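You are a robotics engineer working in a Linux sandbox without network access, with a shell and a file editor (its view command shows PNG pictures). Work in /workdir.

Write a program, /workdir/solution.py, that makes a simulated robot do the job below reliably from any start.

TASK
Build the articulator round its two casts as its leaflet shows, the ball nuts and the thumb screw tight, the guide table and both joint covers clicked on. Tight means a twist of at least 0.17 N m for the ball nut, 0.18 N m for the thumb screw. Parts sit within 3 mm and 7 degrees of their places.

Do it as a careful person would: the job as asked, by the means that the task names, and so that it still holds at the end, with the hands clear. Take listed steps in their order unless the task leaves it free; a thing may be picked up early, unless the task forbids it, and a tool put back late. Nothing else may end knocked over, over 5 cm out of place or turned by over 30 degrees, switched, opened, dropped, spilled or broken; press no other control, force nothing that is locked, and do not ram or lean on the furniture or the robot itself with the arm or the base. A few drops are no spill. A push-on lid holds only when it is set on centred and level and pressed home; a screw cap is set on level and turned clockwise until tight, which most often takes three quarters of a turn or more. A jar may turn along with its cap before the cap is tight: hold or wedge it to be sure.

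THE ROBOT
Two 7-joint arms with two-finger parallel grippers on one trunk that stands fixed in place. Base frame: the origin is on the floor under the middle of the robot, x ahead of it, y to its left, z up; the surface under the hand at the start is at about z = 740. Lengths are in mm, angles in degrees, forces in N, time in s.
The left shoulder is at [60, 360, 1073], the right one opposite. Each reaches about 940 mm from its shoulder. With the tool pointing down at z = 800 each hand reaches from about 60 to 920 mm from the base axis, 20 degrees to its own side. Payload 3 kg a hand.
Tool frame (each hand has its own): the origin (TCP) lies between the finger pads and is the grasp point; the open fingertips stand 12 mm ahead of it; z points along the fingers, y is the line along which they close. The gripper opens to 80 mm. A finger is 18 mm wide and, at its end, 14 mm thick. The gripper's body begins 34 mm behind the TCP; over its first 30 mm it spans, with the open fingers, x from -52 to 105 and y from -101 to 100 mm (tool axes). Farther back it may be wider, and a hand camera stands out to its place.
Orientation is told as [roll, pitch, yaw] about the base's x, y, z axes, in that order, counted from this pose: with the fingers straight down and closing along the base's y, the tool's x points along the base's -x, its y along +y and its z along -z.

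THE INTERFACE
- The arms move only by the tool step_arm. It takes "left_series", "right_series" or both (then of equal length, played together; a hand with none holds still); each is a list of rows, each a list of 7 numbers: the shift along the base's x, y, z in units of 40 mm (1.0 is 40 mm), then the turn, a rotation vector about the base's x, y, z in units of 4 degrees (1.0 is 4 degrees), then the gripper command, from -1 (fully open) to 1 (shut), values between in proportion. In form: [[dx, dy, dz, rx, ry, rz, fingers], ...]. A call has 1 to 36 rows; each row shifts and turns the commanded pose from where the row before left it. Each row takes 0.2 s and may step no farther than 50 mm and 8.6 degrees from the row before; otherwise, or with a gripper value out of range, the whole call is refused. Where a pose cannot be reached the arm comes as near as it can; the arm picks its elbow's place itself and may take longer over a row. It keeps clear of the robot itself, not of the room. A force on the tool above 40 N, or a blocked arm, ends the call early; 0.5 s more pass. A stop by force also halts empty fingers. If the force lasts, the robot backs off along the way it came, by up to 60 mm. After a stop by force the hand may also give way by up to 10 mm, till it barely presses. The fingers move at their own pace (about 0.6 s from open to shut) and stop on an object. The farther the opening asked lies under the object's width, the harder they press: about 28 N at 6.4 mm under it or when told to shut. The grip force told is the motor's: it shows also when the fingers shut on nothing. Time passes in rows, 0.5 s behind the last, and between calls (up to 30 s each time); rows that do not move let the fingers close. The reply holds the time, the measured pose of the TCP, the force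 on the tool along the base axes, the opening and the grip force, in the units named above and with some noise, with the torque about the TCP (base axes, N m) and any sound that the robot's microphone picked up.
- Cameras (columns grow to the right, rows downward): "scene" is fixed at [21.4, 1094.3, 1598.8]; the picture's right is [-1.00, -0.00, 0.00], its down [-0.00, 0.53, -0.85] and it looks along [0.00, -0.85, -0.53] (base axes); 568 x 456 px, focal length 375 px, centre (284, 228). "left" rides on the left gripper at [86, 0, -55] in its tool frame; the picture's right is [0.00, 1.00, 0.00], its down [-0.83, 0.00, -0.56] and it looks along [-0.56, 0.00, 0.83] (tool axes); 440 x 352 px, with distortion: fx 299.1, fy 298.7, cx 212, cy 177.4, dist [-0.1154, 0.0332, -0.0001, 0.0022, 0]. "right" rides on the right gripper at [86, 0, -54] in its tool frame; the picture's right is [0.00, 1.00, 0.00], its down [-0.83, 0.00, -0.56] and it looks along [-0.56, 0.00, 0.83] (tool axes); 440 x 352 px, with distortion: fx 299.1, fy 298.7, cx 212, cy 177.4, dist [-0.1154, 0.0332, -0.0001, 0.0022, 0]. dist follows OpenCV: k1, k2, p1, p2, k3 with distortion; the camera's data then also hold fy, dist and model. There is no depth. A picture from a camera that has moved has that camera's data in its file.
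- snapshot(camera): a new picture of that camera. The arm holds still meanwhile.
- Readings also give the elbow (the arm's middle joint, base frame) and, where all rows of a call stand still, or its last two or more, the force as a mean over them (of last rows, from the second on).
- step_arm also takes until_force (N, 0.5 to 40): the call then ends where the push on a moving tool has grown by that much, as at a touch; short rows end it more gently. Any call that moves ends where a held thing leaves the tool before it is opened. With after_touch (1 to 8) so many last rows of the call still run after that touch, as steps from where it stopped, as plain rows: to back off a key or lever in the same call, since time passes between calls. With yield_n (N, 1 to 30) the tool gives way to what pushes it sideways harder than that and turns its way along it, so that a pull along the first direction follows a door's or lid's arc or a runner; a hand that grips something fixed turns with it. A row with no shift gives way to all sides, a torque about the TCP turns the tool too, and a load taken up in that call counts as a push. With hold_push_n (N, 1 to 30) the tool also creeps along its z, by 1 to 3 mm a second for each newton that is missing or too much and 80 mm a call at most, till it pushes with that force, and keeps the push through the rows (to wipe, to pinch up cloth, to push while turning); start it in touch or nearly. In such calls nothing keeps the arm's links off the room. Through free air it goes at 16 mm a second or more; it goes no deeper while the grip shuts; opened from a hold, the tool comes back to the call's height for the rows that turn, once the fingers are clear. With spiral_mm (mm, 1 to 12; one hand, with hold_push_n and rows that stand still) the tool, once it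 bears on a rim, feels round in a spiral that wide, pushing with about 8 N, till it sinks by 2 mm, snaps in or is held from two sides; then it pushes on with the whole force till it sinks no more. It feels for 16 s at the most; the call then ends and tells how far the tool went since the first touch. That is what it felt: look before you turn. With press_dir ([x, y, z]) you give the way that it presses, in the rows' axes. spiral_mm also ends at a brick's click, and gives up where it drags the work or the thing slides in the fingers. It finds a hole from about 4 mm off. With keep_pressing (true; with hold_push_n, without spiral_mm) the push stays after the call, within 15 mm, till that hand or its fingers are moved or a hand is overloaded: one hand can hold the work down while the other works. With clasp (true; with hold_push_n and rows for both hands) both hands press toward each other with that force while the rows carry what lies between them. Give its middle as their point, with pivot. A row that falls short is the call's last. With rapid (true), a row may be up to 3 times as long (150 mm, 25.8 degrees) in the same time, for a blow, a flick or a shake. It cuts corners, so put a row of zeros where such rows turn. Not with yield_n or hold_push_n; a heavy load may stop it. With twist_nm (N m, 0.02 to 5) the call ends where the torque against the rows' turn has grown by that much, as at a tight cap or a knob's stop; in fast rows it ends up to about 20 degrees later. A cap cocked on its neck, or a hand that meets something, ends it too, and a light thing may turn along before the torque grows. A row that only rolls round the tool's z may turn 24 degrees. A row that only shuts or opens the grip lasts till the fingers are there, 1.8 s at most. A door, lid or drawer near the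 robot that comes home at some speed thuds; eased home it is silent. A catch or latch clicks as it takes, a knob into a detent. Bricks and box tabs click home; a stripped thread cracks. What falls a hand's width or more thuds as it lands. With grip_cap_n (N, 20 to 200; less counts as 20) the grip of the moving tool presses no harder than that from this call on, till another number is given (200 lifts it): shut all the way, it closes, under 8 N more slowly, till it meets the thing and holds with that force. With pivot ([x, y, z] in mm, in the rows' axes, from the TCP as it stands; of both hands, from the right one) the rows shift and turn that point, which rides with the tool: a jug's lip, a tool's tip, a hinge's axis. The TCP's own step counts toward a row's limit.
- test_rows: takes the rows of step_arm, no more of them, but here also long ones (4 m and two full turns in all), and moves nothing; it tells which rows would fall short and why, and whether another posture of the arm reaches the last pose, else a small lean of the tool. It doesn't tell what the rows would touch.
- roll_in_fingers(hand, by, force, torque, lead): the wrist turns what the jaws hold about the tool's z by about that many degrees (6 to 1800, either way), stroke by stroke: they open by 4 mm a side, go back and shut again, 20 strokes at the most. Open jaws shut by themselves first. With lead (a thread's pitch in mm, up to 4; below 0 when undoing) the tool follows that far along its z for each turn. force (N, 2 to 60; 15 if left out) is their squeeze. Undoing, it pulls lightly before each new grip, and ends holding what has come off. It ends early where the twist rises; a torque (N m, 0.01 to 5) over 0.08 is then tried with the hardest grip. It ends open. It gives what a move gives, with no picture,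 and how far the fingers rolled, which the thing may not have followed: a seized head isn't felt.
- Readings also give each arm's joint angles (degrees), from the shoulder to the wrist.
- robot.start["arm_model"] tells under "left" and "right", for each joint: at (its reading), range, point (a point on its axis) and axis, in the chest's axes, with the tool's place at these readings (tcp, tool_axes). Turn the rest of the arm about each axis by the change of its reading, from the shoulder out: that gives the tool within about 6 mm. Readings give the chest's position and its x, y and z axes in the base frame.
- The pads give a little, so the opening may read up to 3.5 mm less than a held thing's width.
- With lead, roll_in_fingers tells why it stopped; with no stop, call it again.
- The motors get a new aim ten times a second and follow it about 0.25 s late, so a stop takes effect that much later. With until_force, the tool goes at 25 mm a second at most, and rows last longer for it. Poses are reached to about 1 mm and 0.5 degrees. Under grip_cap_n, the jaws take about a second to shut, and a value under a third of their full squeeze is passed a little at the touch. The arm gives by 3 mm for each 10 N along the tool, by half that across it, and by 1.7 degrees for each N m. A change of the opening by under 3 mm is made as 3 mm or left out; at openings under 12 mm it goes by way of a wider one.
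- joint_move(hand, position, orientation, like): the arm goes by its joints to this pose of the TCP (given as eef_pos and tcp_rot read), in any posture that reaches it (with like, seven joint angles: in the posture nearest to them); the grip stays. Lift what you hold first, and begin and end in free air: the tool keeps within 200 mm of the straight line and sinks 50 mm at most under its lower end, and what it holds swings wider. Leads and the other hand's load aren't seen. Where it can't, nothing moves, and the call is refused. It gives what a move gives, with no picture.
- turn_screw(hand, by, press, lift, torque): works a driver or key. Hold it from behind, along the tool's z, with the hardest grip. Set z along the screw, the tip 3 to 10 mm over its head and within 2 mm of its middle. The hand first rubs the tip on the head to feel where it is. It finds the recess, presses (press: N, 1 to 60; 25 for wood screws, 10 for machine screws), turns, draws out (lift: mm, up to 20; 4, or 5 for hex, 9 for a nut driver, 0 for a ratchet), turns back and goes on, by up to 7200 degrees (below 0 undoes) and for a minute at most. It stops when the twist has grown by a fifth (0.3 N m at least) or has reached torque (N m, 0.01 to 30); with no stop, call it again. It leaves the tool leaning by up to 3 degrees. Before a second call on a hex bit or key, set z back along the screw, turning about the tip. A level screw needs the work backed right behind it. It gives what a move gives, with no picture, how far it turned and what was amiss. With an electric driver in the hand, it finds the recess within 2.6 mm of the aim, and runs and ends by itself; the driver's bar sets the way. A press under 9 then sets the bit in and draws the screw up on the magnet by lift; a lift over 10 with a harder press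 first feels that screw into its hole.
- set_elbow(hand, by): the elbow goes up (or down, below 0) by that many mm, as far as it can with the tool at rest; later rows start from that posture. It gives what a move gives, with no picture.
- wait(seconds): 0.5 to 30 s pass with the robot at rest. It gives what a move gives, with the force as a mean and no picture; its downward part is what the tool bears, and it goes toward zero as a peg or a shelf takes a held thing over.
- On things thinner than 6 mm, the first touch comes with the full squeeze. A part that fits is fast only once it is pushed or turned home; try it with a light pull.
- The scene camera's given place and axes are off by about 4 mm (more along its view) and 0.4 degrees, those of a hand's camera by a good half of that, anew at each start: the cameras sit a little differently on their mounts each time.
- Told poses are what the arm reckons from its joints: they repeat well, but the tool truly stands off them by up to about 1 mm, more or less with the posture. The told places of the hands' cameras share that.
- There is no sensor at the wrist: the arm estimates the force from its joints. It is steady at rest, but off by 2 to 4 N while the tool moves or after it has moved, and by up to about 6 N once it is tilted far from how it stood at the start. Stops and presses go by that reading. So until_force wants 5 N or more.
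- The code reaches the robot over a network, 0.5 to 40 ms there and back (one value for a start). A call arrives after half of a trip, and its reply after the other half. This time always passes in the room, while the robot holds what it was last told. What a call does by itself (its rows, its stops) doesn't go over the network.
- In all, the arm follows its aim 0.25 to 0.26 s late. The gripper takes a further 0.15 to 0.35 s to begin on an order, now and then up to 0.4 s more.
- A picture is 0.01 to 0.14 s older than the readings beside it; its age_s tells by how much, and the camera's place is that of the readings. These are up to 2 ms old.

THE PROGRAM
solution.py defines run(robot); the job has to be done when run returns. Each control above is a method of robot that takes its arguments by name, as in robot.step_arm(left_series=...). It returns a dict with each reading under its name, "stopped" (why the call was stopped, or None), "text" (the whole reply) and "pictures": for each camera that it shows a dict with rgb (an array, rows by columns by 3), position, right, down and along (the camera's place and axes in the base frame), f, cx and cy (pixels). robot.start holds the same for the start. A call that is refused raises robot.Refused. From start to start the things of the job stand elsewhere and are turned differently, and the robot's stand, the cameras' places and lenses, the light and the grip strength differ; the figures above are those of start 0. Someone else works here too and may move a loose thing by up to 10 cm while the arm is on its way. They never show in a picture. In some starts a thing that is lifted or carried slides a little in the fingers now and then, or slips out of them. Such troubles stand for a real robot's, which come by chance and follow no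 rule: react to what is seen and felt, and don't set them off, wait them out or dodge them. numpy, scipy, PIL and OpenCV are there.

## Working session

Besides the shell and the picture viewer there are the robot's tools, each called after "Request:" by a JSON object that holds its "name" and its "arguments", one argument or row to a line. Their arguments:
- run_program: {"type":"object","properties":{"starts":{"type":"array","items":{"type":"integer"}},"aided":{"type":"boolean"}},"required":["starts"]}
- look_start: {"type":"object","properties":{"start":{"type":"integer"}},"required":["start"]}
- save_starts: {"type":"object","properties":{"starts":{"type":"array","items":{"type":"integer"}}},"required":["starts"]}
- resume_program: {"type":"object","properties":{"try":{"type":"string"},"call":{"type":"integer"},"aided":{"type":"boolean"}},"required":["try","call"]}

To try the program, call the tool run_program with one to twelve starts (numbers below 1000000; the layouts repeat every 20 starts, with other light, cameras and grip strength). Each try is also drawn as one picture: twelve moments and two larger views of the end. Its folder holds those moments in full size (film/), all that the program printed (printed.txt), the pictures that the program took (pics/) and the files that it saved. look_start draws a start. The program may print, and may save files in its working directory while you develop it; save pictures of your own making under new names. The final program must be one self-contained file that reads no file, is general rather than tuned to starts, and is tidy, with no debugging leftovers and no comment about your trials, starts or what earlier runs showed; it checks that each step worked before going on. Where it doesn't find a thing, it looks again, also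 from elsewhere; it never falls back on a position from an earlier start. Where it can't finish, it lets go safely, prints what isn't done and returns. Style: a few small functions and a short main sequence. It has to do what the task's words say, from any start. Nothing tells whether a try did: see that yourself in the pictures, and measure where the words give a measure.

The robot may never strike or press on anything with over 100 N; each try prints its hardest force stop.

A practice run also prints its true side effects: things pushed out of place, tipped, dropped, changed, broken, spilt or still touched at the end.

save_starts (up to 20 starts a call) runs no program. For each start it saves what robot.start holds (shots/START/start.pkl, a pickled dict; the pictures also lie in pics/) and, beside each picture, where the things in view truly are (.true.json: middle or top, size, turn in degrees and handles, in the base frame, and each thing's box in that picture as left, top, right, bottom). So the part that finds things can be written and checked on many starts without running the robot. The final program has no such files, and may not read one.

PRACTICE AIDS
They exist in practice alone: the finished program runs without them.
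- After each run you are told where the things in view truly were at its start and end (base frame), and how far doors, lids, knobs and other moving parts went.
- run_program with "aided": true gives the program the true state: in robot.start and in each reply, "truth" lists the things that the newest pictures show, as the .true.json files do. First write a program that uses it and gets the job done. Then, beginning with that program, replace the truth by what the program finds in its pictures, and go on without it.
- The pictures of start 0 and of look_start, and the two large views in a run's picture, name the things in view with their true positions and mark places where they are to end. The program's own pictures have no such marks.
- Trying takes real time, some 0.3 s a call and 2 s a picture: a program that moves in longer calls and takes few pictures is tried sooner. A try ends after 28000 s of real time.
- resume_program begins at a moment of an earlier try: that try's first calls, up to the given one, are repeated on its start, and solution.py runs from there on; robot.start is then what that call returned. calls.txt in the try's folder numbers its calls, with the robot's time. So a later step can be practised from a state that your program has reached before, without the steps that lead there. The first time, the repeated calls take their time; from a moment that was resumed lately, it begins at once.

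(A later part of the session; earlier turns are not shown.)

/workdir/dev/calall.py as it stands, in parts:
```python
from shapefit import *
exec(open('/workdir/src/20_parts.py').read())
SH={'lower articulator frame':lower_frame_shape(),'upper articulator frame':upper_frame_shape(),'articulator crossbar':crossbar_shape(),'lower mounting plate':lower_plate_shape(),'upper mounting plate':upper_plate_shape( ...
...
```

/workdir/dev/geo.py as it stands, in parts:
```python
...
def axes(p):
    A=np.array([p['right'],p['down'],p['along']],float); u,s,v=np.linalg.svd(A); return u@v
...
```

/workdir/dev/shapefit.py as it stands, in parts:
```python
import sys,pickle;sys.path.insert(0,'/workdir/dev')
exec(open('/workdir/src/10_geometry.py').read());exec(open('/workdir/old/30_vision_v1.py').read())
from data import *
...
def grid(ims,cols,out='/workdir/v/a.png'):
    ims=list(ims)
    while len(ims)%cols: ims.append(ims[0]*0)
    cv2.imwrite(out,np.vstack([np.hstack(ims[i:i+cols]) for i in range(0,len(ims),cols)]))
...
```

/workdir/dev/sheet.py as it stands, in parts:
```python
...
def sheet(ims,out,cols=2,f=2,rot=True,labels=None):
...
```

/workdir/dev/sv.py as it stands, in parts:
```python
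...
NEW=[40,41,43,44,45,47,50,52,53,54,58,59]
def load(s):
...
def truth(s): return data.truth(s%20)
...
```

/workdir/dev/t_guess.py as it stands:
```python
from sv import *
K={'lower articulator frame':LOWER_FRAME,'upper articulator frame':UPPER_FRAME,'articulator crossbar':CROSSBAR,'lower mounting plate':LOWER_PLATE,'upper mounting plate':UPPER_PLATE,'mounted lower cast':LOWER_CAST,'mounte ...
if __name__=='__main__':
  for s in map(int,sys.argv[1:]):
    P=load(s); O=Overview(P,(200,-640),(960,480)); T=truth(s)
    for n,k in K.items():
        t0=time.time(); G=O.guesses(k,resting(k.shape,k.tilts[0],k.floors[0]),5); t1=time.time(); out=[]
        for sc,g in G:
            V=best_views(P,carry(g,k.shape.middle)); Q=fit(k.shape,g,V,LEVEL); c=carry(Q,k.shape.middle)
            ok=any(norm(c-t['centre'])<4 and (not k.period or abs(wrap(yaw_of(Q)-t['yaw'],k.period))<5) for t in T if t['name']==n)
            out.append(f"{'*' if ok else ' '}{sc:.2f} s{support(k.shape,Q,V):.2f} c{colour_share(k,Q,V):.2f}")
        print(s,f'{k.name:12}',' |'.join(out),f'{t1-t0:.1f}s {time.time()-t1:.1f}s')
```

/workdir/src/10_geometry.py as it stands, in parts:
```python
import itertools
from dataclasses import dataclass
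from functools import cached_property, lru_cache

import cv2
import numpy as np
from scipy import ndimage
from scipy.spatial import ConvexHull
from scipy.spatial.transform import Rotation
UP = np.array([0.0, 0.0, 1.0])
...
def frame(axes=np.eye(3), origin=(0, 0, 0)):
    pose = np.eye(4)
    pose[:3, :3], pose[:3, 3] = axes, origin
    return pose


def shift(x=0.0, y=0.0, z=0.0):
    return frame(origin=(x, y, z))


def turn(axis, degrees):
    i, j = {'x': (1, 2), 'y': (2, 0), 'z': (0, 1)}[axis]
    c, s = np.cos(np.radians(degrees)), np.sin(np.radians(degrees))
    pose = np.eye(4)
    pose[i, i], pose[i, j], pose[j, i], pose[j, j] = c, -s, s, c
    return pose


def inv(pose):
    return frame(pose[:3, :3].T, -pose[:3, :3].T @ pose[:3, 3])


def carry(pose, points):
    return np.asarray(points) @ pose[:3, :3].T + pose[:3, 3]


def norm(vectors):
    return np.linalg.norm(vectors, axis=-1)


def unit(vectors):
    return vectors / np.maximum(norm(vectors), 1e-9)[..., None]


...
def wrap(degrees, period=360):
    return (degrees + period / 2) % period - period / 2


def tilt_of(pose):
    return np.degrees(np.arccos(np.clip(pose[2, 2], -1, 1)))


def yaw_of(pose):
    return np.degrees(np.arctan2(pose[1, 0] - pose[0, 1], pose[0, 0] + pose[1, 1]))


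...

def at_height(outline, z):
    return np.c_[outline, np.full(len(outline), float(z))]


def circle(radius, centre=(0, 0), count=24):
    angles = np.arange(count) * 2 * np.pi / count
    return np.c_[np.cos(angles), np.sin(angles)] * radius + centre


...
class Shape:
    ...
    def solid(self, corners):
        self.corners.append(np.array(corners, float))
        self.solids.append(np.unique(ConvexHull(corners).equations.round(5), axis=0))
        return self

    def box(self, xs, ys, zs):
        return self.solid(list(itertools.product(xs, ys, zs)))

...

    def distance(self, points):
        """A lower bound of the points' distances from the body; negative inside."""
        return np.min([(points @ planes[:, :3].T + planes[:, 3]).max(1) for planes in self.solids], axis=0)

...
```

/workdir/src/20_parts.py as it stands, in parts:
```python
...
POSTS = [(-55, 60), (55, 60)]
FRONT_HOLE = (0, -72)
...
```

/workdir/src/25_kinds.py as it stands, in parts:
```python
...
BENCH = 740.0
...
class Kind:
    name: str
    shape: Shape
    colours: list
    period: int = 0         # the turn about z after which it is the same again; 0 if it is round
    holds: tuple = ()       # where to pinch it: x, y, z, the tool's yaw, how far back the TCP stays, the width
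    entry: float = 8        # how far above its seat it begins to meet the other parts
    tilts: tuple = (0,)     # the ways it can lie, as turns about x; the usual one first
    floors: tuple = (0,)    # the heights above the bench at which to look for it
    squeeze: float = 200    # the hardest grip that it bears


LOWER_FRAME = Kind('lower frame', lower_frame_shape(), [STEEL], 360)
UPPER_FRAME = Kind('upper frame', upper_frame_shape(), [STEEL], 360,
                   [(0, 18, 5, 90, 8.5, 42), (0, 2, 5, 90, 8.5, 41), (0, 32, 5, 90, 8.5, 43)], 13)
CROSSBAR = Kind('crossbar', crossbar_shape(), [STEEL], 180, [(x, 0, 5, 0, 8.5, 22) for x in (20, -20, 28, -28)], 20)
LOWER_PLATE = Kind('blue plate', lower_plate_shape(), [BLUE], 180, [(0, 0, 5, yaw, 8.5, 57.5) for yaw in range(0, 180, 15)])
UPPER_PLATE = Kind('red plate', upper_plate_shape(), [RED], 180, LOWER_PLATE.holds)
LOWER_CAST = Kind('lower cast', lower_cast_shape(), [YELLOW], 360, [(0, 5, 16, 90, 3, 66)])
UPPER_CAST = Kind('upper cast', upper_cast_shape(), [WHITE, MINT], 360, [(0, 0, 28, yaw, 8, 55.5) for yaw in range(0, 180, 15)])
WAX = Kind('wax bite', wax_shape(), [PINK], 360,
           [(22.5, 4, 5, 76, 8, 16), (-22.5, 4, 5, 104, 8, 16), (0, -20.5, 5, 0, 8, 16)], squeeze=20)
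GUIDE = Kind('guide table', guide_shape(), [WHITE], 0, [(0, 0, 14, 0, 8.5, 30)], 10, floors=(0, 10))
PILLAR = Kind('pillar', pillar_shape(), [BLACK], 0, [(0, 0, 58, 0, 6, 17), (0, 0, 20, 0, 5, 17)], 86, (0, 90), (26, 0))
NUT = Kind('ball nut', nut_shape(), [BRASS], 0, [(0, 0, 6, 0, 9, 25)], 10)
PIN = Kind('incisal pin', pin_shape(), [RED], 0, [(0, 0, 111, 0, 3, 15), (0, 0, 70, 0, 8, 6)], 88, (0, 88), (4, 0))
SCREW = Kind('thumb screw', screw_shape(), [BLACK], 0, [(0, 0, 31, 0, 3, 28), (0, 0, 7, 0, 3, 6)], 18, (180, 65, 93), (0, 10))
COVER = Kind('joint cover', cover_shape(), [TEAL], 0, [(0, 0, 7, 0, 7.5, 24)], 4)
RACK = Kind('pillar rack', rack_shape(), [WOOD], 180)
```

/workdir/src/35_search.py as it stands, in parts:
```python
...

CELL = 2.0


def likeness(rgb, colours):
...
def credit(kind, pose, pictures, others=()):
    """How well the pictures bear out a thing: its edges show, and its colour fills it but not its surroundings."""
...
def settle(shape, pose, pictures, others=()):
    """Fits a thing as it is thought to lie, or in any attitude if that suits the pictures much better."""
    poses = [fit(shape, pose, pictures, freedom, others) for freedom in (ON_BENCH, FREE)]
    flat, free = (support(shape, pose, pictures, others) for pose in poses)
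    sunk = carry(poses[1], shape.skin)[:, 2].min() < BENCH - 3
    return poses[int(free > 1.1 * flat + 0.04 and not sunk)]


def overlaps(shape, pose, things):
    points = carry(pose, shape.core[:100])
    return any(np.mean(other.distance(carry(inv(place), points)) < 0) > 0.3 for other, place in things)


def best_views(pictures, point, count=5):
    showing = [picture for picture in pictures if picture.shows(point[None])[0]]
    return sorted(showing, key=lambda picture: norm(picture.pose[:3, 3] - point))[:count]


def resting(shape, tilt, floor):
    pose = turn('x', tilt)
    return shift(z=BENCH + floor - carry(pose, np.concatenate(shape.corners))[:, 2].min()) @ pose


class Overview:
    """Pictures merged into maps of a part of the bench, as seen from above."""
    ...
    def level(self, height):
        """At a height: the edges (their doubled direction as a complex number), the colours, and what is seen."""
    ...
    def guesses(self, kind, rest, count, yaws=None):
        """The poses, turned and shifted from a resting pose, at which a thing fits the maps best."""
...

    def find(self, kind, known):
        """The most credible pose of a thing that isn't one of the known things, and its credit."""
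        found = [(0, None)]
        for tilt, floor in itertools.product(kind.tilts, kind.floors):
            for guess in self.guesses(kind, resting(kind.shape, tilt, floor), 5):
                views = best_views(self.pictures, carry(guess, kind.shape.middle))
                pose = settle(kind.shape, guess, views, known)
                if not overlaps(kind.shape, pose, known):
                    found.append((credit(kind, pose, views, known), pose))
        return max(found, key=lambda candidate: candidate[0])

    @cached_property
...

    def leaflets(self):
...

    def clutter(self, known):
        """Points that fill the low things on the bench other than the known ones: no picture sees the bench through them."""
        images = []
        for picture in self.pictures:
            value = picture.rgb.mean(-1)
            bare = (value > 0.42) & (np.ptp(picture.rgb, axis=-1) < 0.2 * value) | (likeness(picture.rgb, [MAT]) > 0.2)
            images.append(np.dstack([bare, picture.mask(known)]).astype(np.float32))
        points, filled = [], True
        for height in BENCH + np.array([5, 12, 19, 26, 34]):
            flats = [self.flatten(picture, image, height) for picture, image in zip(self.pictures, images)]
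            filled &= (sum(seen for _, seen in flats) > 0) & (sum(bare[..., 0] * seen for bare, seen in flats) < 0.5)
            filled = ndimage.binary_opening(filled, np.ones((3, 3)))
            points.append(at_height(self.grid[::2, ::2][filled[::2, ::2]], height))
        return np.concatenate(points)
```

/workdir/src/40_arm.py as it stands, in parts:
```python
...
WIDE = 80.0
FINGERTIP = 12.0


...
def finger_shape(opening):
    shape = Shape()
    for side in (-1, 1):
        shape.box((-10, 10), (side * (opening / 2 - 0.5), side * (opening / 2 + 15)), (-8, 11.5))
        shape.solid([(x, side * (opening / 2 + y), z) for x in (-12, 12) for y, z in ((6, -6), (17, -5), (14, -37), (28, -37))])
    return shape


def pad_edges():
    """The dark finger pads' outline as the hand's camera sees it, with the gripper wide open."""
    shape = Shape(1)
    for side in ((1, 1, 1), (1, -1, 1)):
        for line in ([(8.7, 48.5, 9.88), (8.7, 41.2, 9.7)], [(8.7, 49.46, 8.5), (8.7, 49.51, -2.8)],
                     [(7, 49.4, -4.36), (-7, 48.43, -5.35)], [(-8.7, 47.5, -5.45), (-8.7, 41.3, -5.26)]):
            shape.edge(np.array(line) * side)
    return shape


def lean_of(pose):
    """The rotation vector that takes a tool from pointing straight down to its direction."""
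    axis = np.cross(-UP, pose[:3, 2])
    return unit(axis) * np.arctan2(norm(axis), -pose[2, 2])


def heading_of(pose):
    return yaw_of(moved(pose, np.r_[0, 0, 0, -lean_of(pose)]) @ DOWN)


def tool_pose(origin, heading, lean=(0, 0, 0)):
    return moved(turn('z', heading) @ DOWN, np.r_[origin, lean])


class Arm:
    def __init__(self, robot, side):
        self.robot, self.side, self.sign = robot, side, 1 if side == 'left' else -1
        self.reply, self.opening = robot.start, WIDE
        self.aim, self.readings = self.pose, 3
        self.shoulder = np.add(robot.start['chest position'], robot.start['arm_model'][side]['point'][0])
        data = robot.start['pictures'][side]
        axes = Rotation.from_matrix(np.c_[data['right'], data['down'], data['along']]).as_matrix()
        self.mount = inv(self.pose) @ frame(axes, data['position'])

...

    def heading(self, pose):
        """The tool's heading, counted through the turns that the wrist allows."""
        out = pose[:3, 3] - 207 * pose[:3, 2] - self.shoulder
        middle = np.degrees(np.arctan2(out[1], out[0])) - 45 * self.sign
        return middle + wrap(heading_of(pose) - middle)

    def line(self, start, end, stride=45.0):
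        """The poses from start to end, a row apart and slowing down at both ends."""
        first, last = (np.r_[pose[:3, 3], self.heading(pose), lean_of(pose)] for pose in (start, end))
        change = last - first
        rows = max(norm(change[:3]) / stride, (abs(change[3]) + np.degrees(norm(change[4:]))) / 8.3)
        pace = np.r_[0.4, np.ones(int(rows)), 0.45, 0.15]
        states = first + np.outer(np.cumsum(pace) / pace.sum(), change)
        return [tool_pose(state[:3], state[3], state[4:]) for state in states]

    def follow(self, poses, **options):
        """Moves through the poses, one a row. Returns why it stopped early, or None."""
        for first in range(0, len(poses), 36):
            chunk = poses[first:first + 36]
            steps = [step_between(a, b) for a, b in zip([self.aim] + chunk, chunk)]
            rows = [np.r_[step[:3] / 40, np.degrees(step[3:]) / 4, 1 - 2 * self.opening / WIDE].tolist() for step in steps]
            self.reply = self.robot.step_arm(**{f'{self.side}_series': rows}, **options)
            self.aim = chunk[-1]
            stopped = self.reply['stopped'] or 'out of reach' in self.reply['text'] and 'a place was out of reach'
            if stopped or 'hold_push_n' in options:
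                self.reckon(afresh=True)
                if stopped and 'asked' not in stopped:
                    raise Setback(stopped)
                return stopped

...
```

View /workdir/v/a.png

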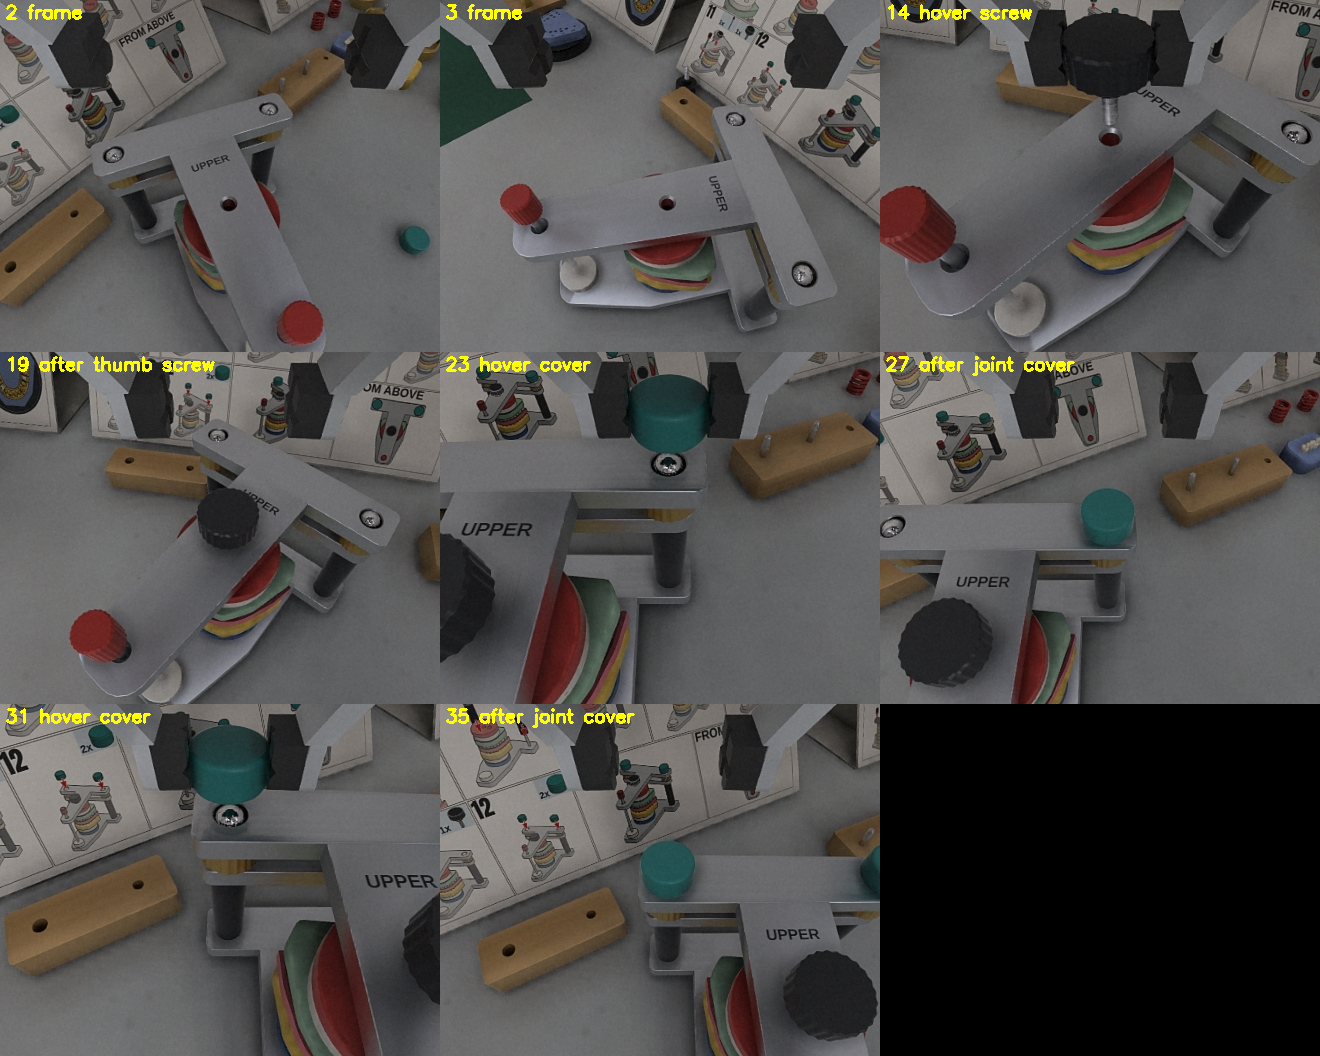

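```bash
cd /workdir && python3 - <<'E'
import re
s=open('src/35_search.py').read()
a=s.index('    def leaflets(self):'); b=s.index('    def clutter(self, known):')
s=s[:a]+'''    @cached_property
    def leaflet_foot(self):
        """For each column of the maps: the x at which the leaflets' warm white paper begins, or infinity."""
        colours = self.level(BENCH)[1]
        value = colours.mean(-1).clip(0.02)
        warmth = (colours[..., 0] - colours[..., 2]) / value
        paper = (warmth > 0.035) & (warmth < 0.2) & (value > 0.85)
        paper = ndimage.binary_opening(ndimage.binary_closing(paper, np.ones((3, 9))), np.ones((2, 40)))
        return ndimage.median_filter(np.where(paper, self.grid[..., 0], np.inf).min(0), 31)

    def leaflets(self):
        """Points all over the leaflets, which lean away from the robot."""
        foot = at_height(np.c_[self.leaflet_foot, self.grid[0, :, 1]][::3], BENCH)
        return np.concatenate([foot[np.isfinite(foot[:, 0])] + (0.53 * z, 0, z) for z in range(0, 270, 6)])

'''+s[b:]
open('src/35_search.py','w').write(s)
s=open('src/20_parts.py').read()
s=s[:s.index('\n\ndef leaflet_shape')]
open('src/20_parts.py','w').write(s)
s=open('src/25_kinds.py').read()
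s=s[:s.index("LEAFLET = ")]
open('src/25_kinds.py','w').write(s)
E
cat > dev/t_leaf.py <<'E'
from t_guess import *
ims=[]
for s in NEW:
    P=load(s); O=Overview(P,(200,-768),(1000,768))
    im=np.clip(O.level(740.)[1][...,::-1]*140,0,255).astype(np.uint8)
    f=O.leaflet_foot; ok=np.isfinite(f); j=np.arange(len(f))[ok]; i=((f[ok]-200)/2).astype(int)
    im[i,j]=(0,0,255); ims.append(im[220:])
sheet(ims,'/workdir/v/a.png',2,1.0)
E
cd dev && time python3 t_leaf.py
```

```text
real	0m11.194s
user	0m9.668s
sys	0m0.931s
```

View /workdir/v/a.png

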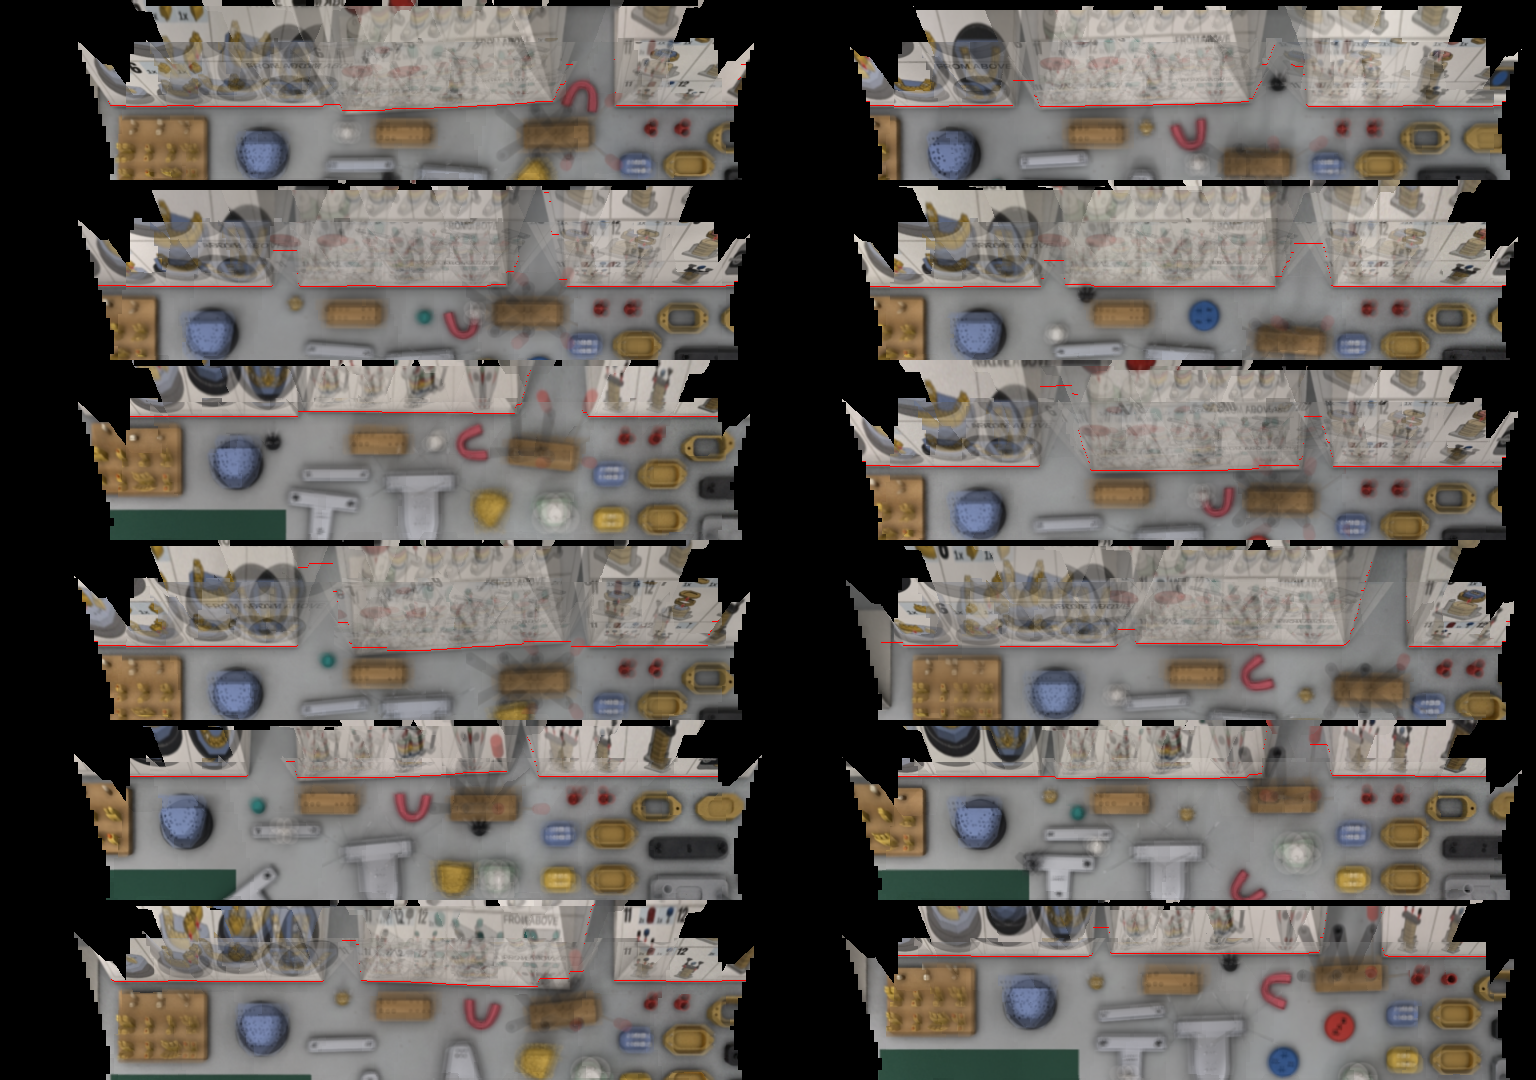

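```bash
cd /workdir
python3 - <<'E'
s=open('src/35_search.py').read()
s=s.replace("""        return ndimage.median_filter(np.where(paper, self.grid[..., 0], np.inf).min(0), 31)
""","""        foot = ndimage.median_filter(np.where(paper, self.grid[..., 0], np.inf).min(0), 31)
        return np.where(abs(foot - min(np.median(foot), 2000)) < 45, foot, np.inf)
""")
open('src/35_search.py','w').write(s)
import pickle
st=pickle.load(open('shots/0/start.pkl','rb'))
for h in ('left','right'):
    for k,v in st['arm_model'][h].items(): print(h,k,v)
E
cat runs/024_start4/printed.txt | cut -c1-200; cat runs/024_start17/printed.txt | grep -A1 -E "present|face"| cut -c1-200; grep -n -B6 -A6 "left the tool" runs/015_start24/printed.txt | cut -c1-220 | head -40
```

```text
left at [29.32, -3.18, 6.05, 127.37, 0.41, 55.86, 35.07]
left range [[-164.0, 164.0], [-99.0, 99.0], [-164.0, 164.0], [6.0, 174.0], [-164.0, 164.0], [-33.0, 179.0], [-209.0, 119.0]]
left point [[60.0, 360.0, 0.0], [60.0, 360.0, 0.0], [44.7, 368.6, 315.5], [111.9, 320.9, 320.1], [409.2, 111.0, 172.4], [409.2, 111.0, 172.4], [481.1, 60.4, 65.3]]
left axis [[0.0, 0.0, -1.0], [0.4897, 0.8719, 0.0], [0.0484, -0.0272, -0.9985], [0.5787, 0.8155, 0.0059], [-0.6764, 0.4759, 0.5621], [0.5754, 0.8178, 0.0], [0.001, -0.0007, 1.0]]
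left slides [False, False, False, False, False, False, False]
left tcp [481.0, 60.5, -34.7]
left tool_axes [[-1.0, 0.0011, 0.001], [0.0011, 1.0, 0.0007], [-0.001, 0.0007, -1.0]]
right at [0.75, -12.04, 2.24, 140.1, 0.59, 51.9, 2.6]
right range [[-164.0, 164.0], [-99.0, 99.0], [-164.0, 164.0], [6.0, 174.0], [-164.0, 164.0], [-33.0, 179.0], [-209.0, 119.0]]
right point [[60.0, -360.0, 0.0], [60.0, -360.0, 0.0], [-5.9, -360.9, 309.1], [74.7, -356.6, 326.2], [427.5, -339.9, 154.4], [427.5, -339.9, 154.4], [515.4, -335.9, 47.4]]
right axis [[0.0, 0.0, 1.0], [-0.013, 0.9999, 0.0], [-0.2085, -0.0027, 0.978], [-0.0513, 0.9987, -0.0082], [0.7864, 0.0354, -0.6167], [-0.0449, 0.999, 0.0], [0.0004, 0.0, -1.0]]
right slides [False, False, False, False, False, False, False]
right tcp [515.4, -335.9, -52.6]
right tool_axes [[-1.0, 0.0005, -0.0004], [0.0005, 1.0, 0.0], [0.0004, 0.0, -1.0]]
cal 0.8124629887105397 [-1.113  0.324  4.814 -0.     0.     0.004]
cal 0.8305459979787048 [ 0.378  0.505  7.576 -0.     0.     0.001]
[769.08 130.33 776.  ] yaw -144.6 tilt 180.0 0.53998918145789
  [12] closed 11.9 d [ 0.2  0.1 -0.1] F [-1.2  0.1  1.1] T [-0.01 -0.11  0.15] w 4.4 32.9
[769.69 130.5  776.  ] yaw -155.2 tilt 180.0 0.49251626693768147
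H [-0.4   0.11 -4.1 ] yaw 179.9 tilt 0.1
  [15] present 19.0 d [ 0.3 -0.1  0.1] F [ 3.1 -3.6  0.5] T [-0.02  0.45 -0.12] w 4.4 33.1
[ 31.6  11.8  -9.6 146.2 111.3  83.8 -68.7] [ 190.   295.9 1366.1]
  [16] face 25.2 d [-0.7  1.2  0.2] F [ 1.8 -3.6 -2. ] T [ 0.18  0.09 -0.38] w 48.0 0.0
[ 23.3   9.8  -8.3 149.2 104.7  85.9  20.8] [ 188.1 -318.1 1371.1]
seen by B [-1.48 -0.07 -1.81] yaw 0.0 tilt 0.2 0.5773576264178056
  [19] at head 27.2 d [-0.6  1.3  0.2] F [ 2.2 -3.9 -2.4] T [ 0.19  0.15 -0.33] w 48.0 0.0
  [21] A 19.0 d [ 0.3 -0.1  0.1] F [ 3.1 -3.6  0.5] T [-0.02  0.45 -0.12] w 4.4 33.1
seen by B [-1.46 -0.78 -1.87] yaw -0.0 tilt 0.9 0.39128949743557345
  [22] shut 28.9 d [-0.9  1.1  0.1] F [ 0.  -4.1 -2.2] T [ 0.18  0.24 -0.27] w 26.4 33.1
  [24] open 30.1 d [ 0.3  0.2 -0. ] F [ 2.6 -3.6  0.2] T [-0.03  0.2  -0.1 ] w 23.5 0.1
H [-0.22  1.21 31.6 ] yaw -22.7 tilt 179.6 seen [-0.34  0.5  33.29] yaw 64.9 tilt 178.9 0.43686028983717407
seen [-0.04  1.77 31.54] yaw -14.6 tilt 178.4 0.2983507178410264 [429.9 -98.4 960.6] [{'name': 'thumb screw', 'centre': [431.0, -99.0, 946.0], 'size': [28.0, 28.0, 36.0], 'yaw': 123.0, 'tilt': 0, 'foo
  [15] present 17.2 d [ 0.2 -0.3  0. ] F [-2.  -1.5 -0.8] T [-0.32 -0.3  -0.41] w 4.6 29.4
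[ 24.7  11.3  -2.5 146.4 111.1  81.9 -69.1] [ 191.1 -304.  1367. ]
  [16] face 24.4 d [ 1.4 -0.8  0.5] F [-2.3 -0.4 -0.9] T [ 0.09  0.05 -0.21] w 48.0 0.0
[ 27.8  10.4 -13.  148.6 104.9  86.9  21.2] [ 189.   313.  1368.9]
1-limb [(15.6, 18.5), (15.6, 18.7), (15.6, 18.5)]
2:   # 23 step_arm ['stopped in row 8 (right hand): the held thing left the tool; the commanded pose is now the measured one']
3:stopped in row 8 (right hand): the held thing left the tool; the commanded pose is now the measured one
4-front [(15.2, 18.6)]
5-   # 31 step_arm ['heard: crack']
6-across0 [(60.8, 15.6), (55.6, 17.1), (55.6, 16.8)]
```

```bash
cd /workdir && mkdir -p old/src_v3 && cp src/* old/src_v3/ && python3 - <<'E'
s=open('src/40_arm.py').read()
s=s.replace('''def pad_edges():''','''@lru_cache(maxsize=None)
def hand_shape(opening):
    shape = finger_shape(opening)
    shape.solid([(side * x, y, z) for side in (-1, 1) for y in (-102, 102) for x, z in ((23, -34), (33, -55), (33, -100))])
    shape.box((-53, -20), (-31, 31), (-100, -34)).box((20, 112), (-25, 25), (-100, -43))
    return shape.solid(np.r_[at_height(circle(80, count=8), -260), at_height(circle(80, count=8), -100)])


def pad_edges():''')
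s=s.replace('''        self.aim, self.readings = self.pose, 3
''','''        self.aim, self.readings = self.pose, 3
        self.held, self.grip, self.snaps = None, None, 0
        self.rest = tool_pose((330, 640 * self.sign, 1010), 0)
''')
a=s.index('    def heading(self, pose):'); b=s.index('    def line(self')
s=s[:a]+'''    def stretch(self, pose):
        """How far the arm reaches out for a pose, or for the same pose lifted clear of the bench."""
        out = pose[:3, 3] - WRIST * pose[:3, 2] - self.shoulder
        return np.hypot(max(abs(out[2]), 130), norm(out[:2]) - 88)

    def middle(self, pose):
        """The heading at which the wrist is in the middle of its range."""
        out = pose[:3, 3] - WRIST * pose[:3, 2] - self.shoulder
        forearm = 0.6 * out - UP * np.sqrt(max(326 ** 2 - (0.45 * self.stretch(pose)) ** 2, 0))
        x, y, _ = Rotation.from_rotvec(-lean_of(pose)).apply(forearm)
        return np.degrees(np.arctan2(y, x)) - 45 * self.sign

    def heading(self, pose):
        """The tool's heading, counted through the turns that the wrist allows."""
        middle = self.middle(pose)
        return middle + wrap(heading_of(pose) - middle)

    def strain(self, pose):
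        """A cost that grows toward the arm's limits, and is infinite beyond them."""
        stretch, twist = self.stretch(pose), abs(wrap(heading_of(pose) - self.middle(pose)))
        return np.inf if stretch > REACH or twist > 150 else 0.01 * max(stretch - 620, 0) + (twist / 150) ** 2

    def in_reach(self, pose):
        """The pose, drawn toward the shoulder as far as that is needed."""
        inward = unit((self.shoulder - pose[:3, 3])[:2])
        return shift(*inward * 1.1 * max(self.stretch(pose) - REACH, 0)) @ pose

'''+s[b:]
s=s.replace('''FINGERTIP = 12.0
''','''WRIST = 207.0
REACH = 713.0
''')
s=s.replace('''        return [tool_pose(state[:3], state[3], state[4:]) for state in states]''','''        return [self.in_reach(tool_pose(state[:3], state[3], state[4:])) for state in states[:-1]] + [end]''')
s=s.replace('''            self.aim = chunk[-1]
''','''            self.aim = chunk[-1]
            self.snaps += 'snap' in self.reply['text']
''')
open('src/40_arm.py','w').write(s)

s=open('src/25_kinds.py').read()
s=s.replace('''    squeeze: float = 200    # the hardest grip that it bears
''','''    squeeze: float = 200    # the hardest grip that it bears
    proud: float = 0        # how far above its seat it rests until it is screwed or clicked home
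''')
s=s.replace("10, floors=(0, 10))","10, floors=(0, 10), proud=1.2)").replace("[(0, 0, 6, 0, 9, 25)], 10)","[(0, 0, 6, 0, 9, 25)], 10, proud=5.6)")
s=s.replace("18, (180, 65, 93), (0, 10))","18,\n             (180, 65, 93), (0, 10), proud=6)").replace("[(0, 0, 7, 0, 7.5, 24)], 4)","[(0, 0, 7, 0, 7.5, 24)], 4, proud=1.3)")
s+='''
# The leaflet's order, with each part's seat in the lower frame's axes.
LEAFLET = [(LOWER_PLATE, (0, 0, 17)), (GUIDE, (*FRONT_HOLE, 8)), (LOWER_CAST, (0, 0, 26)), (WAX, (0, -0.8, 57)),
           (UPPER_CAST, (0, 0, 62.4)), (UPPER_PLATE, (0, 0, 95.4)), *[(PILLAR, (*post, 17)) for post in POSTS],
           (CROSSBAR, (0, 60, 83)), *[(NUT, (*post, 93)) for post in POSTS], (UPPER_FRAME, (0, 0, 104.4)),
           (PIN, (*FRONT_HOLE, 27)), (SCREW, (0, 0, 96.4)), *[(COVER, (*post, 115)) for post in POSTS]]
'''
open('src/25_kinds.py','w').write(s)

s=open('src/35_search.py').read()
a=s.index('    def find(self'); b=s.index('    @cached_property')
s=s[:a]+'''    def find(self, kind, known, possible):
        """The credit and the pose of the most credible thing of a kind that isn't one of the known things."""
        best = 0, None
        for tilt, floor in itertools.product(kind.tilts, kind.floors):
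            for guess in filter(possible, self.guesses(kind, resting(kind.shape, tilt, floor), 5)):
                views = best_views(self.pictures, carry(guess, kind.shape.middle))
                pose = settle(kind.shape, guess, views, known)
                if not overlaps(kind.shape, pose, known):
                    best = max(best, (credit(kind, pose, views, known), pose), key=itemgetter(0))
            if best[0] > CERTAIN:
                break
        return best

'''+s[b:]
s=s.replace('CELL = 2.0\n','CELL = 2.0\nCREDIBLE, CERTAIN = 0.2, 0.45\n')
open('src/35_search.py','w').write(s)
s=open('src/10_geometry.py').read()
s=s.replace('from dataclasses import dataclass\n','from dataclasses import dataclass, replace\n').replace('lru_cache\n','lru_cache\nfrom operator import itemgetter\n',1)
s=s.replace('''def at_height(outline''','''def raised(pose, height):
    return shift(z=max(height - pose[2, 3], 0)) @ pose


def at_height(outline''')
s=s.replace('''    def distance(self, points):''','''    def heights(self, pose):
        """The heights of the body's lowest and highest points."""
        heights = carry(pose, np.concatenate(self.corners))[:, 2]
        return heights.min(), heights.max()

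    def distance(self, points):''')
open('src/10_geometry.py','w').write(s)
s=open('src/35_search.py').read()
s=s.replace("carry(poses[1], shape.skin)[:, 2].min() < BENCH - 3","shape.heights(poses[1])[0] < BENCH - 3").replace("carry(pose, np.concatenate(shape.corners))[:, 2].min()) @ pose","shape.heights(pose)[0]) @ pose")
open('src/35_search.py','w').write(s)
E
cat > src/50_bench.py <<'E'


# ---------------------------------------------------------------- what is known of the bench

@dataclass(eq=False)
class Part:
    kind: Kind
    seat: np.ndarray = None
    pose: np.ndarray = None
    built: bool = False

    @property
    def centre(self):
        return carry(self.pose, self.kind.shape.middle)


def all_turns(pose, period):
    return [pose @ turn('z', yaw) for yaw in range(0, 360, period or 15)]


class Bench:
    def __init__(self):
        self.base = Part(LOWER_FRAME, np.eye(4), built=True)
        self.parts = [Part(kind, shift(*seat)) for kind, seat in LEAFLET]
        self.things = [Part(RACK), self.base, *self.parts]
        self.scenery = np.zeros((0, 3))
        self.back = (0,), (np.inf,)

    def others(self, *parts):
        return [(thing.kind.shape, thing.pose) for thing in self.things if thing not in parts and thing.pose is not None]

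    def obstacles(self, *parts):
        return np.concatenate([self.scenery] + [carry(pose, shape.skin) for shape, pose in self.others(*parts)])

    def note(self, part, pose):
        """Takes down a part's pose. What is built goes along with the lower frame."""
        for thing in self.parts:
            if part is self.base and thing.built:
                thing.pose = pose @ inv(part.pose) @ thing.pose
        part.pose = pose

    def before_leaflets(self, pose):
        ys, xs = self.back
        return pose[0, 3] < xs[abs(np.subtract(ys, pose[1, 3])).argmin()] + 10

    def search(self, overview, part):
        """Looks for a part in an overview. Returns whether it shows there."""
        riders = [thing for thing in self.parts if thing.built and part is self.base]
        merit, pose = overview.find(part.kind, self.others(part, *riders), self.before_leaflets)
        if merit > CREDIBLE:
            self.note(part, pose)
        return merit > CREDIBLE

    def chart(self, pictures):
        """Finds the leaflets, the parts that aren't built in yet, and what else stands about."""
        overview = Overview(pictures, (200, -768), (1000, 768))
        self.back = overview.grid[0, :, 1], overview.leaflet_foot
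        wanted = [thing for thing in self.things if thing is self.base or not thing.built]
        for thing in wanted:
            thing.pose = thing.pose if thing.built else None
        for thing in sorted(wanted, key=lambda thing: -thing.kind.shape.radius):
            self.search(overview, thing)
        self.scenery = np.r_[overview.leaflets(), overview.clutter(self.others())]

    def lying_on(self, part):
        """The loose parts that lie on a part or lean against it."""
        found = []
        for other in self.parts:
            if other.pose is not None and not other.built and other.kind.shape.radius < part.kind.shape.radius:
                points = carry(inv(part.pose) @ other.pose, other.kind.shape.skin)
                found += [other] * int(part.kind.shape.distance(points).min() < 3)
        return found

    def seats(self, part):
        return all_turns(self.base.pose @ part.seat, part.kind.period)

    def spare_places(self, part):
        """Poses at which a part can be put aside, with room all round and in easy reach of both arms."""
        spots = np.array(list(itertools.product(range(380, 580, 15), range(-300, 301, 15))))
        room = cKDTree(self.obstacles(part)[:, :2]).query(spots)[0] - part.kind.shape.radius
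        spot = spots[np.argmax(np.minimum(room, 70) - 0.05 * norm(spots - part.centre[:2]))]
        return all_turns(shift(*spot) @ resting(part.kind.shape, part.kind.tilts[0], 0), 15)
E
sed -i 's/from scipy.spatial import ConvexHull/from scipy.spatial import ConvexHull, cKDTree/' src/10_geometry.py
cat > dev/t_chart.py <<'E'
from t_guess import *
NAME={k:n for n,k in K.items()}
def err(k,Q,T):
    m=carry(Q,k.shape.middle); t=min([t for t in T if t['name']==NAME[k]],key=lambda t:norm(m-t['centre']),default=None)
    return (norm(m-t['centre']),abs(wrap(yaw_of(Q)-t['yaw'],k.period)) if k.period else 0,abs(tilt_of(Q)-t['tilt'])) if t else (0,0,0)
if __name__=='__main__':
  find=Overview.find
  def spy(self,k,*a):
    c,Q=find(self,k,*a); e=err(k,Q,T) if Q is not None else (999,0,0)
    out.append(f'{c:.2f}'[1:]+(f'[{k.name} {e[0]:.0f}mm {e[1]:.0f} {e[2]:.0f}]' if max(e)>3 else '')); return c,Q
  Overview.find=spy
  for s in map(int,sys.argv[1:]):
    P=load(s); T=truth(s); out=[]; t0=time.time(); B=Bench(); B.chart(P); print(s,*out,f'{time.time()-t0:.0f}s',flush=True)
    pickle.dump(([t.pose for t in B.things],B.scenery,B.back),open(f'/workdir/dev/worlds/{s}.pkl','wb'))
E
mkdir -p dev/worlds; cd dev; export OMP_NUM_THREADS=1; (python3 t_chart.py 40 41 43 44 45 47 2 6 8 9 > /tmp/c1.txt 2>&1 &) ; (python3 t_chart.py 50 52 53 54 58 59 11 15 16 17 > /tmp/c2.txt 2>&1 &); sleep 100; cat /tmp/c1.txt /tmp/c2.txt
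```

```text
40 .52 .72 .43 .63 .45 .55 .52 .54 .38 .31 .66 .60 .34 .54 .52 .50 .61 .58 59s
50 .51 .63 .42 .66 .48 .76 .45 .54 .45 .35 .75 .77 .48 .80 .53 .52 .67 .57 57s
```

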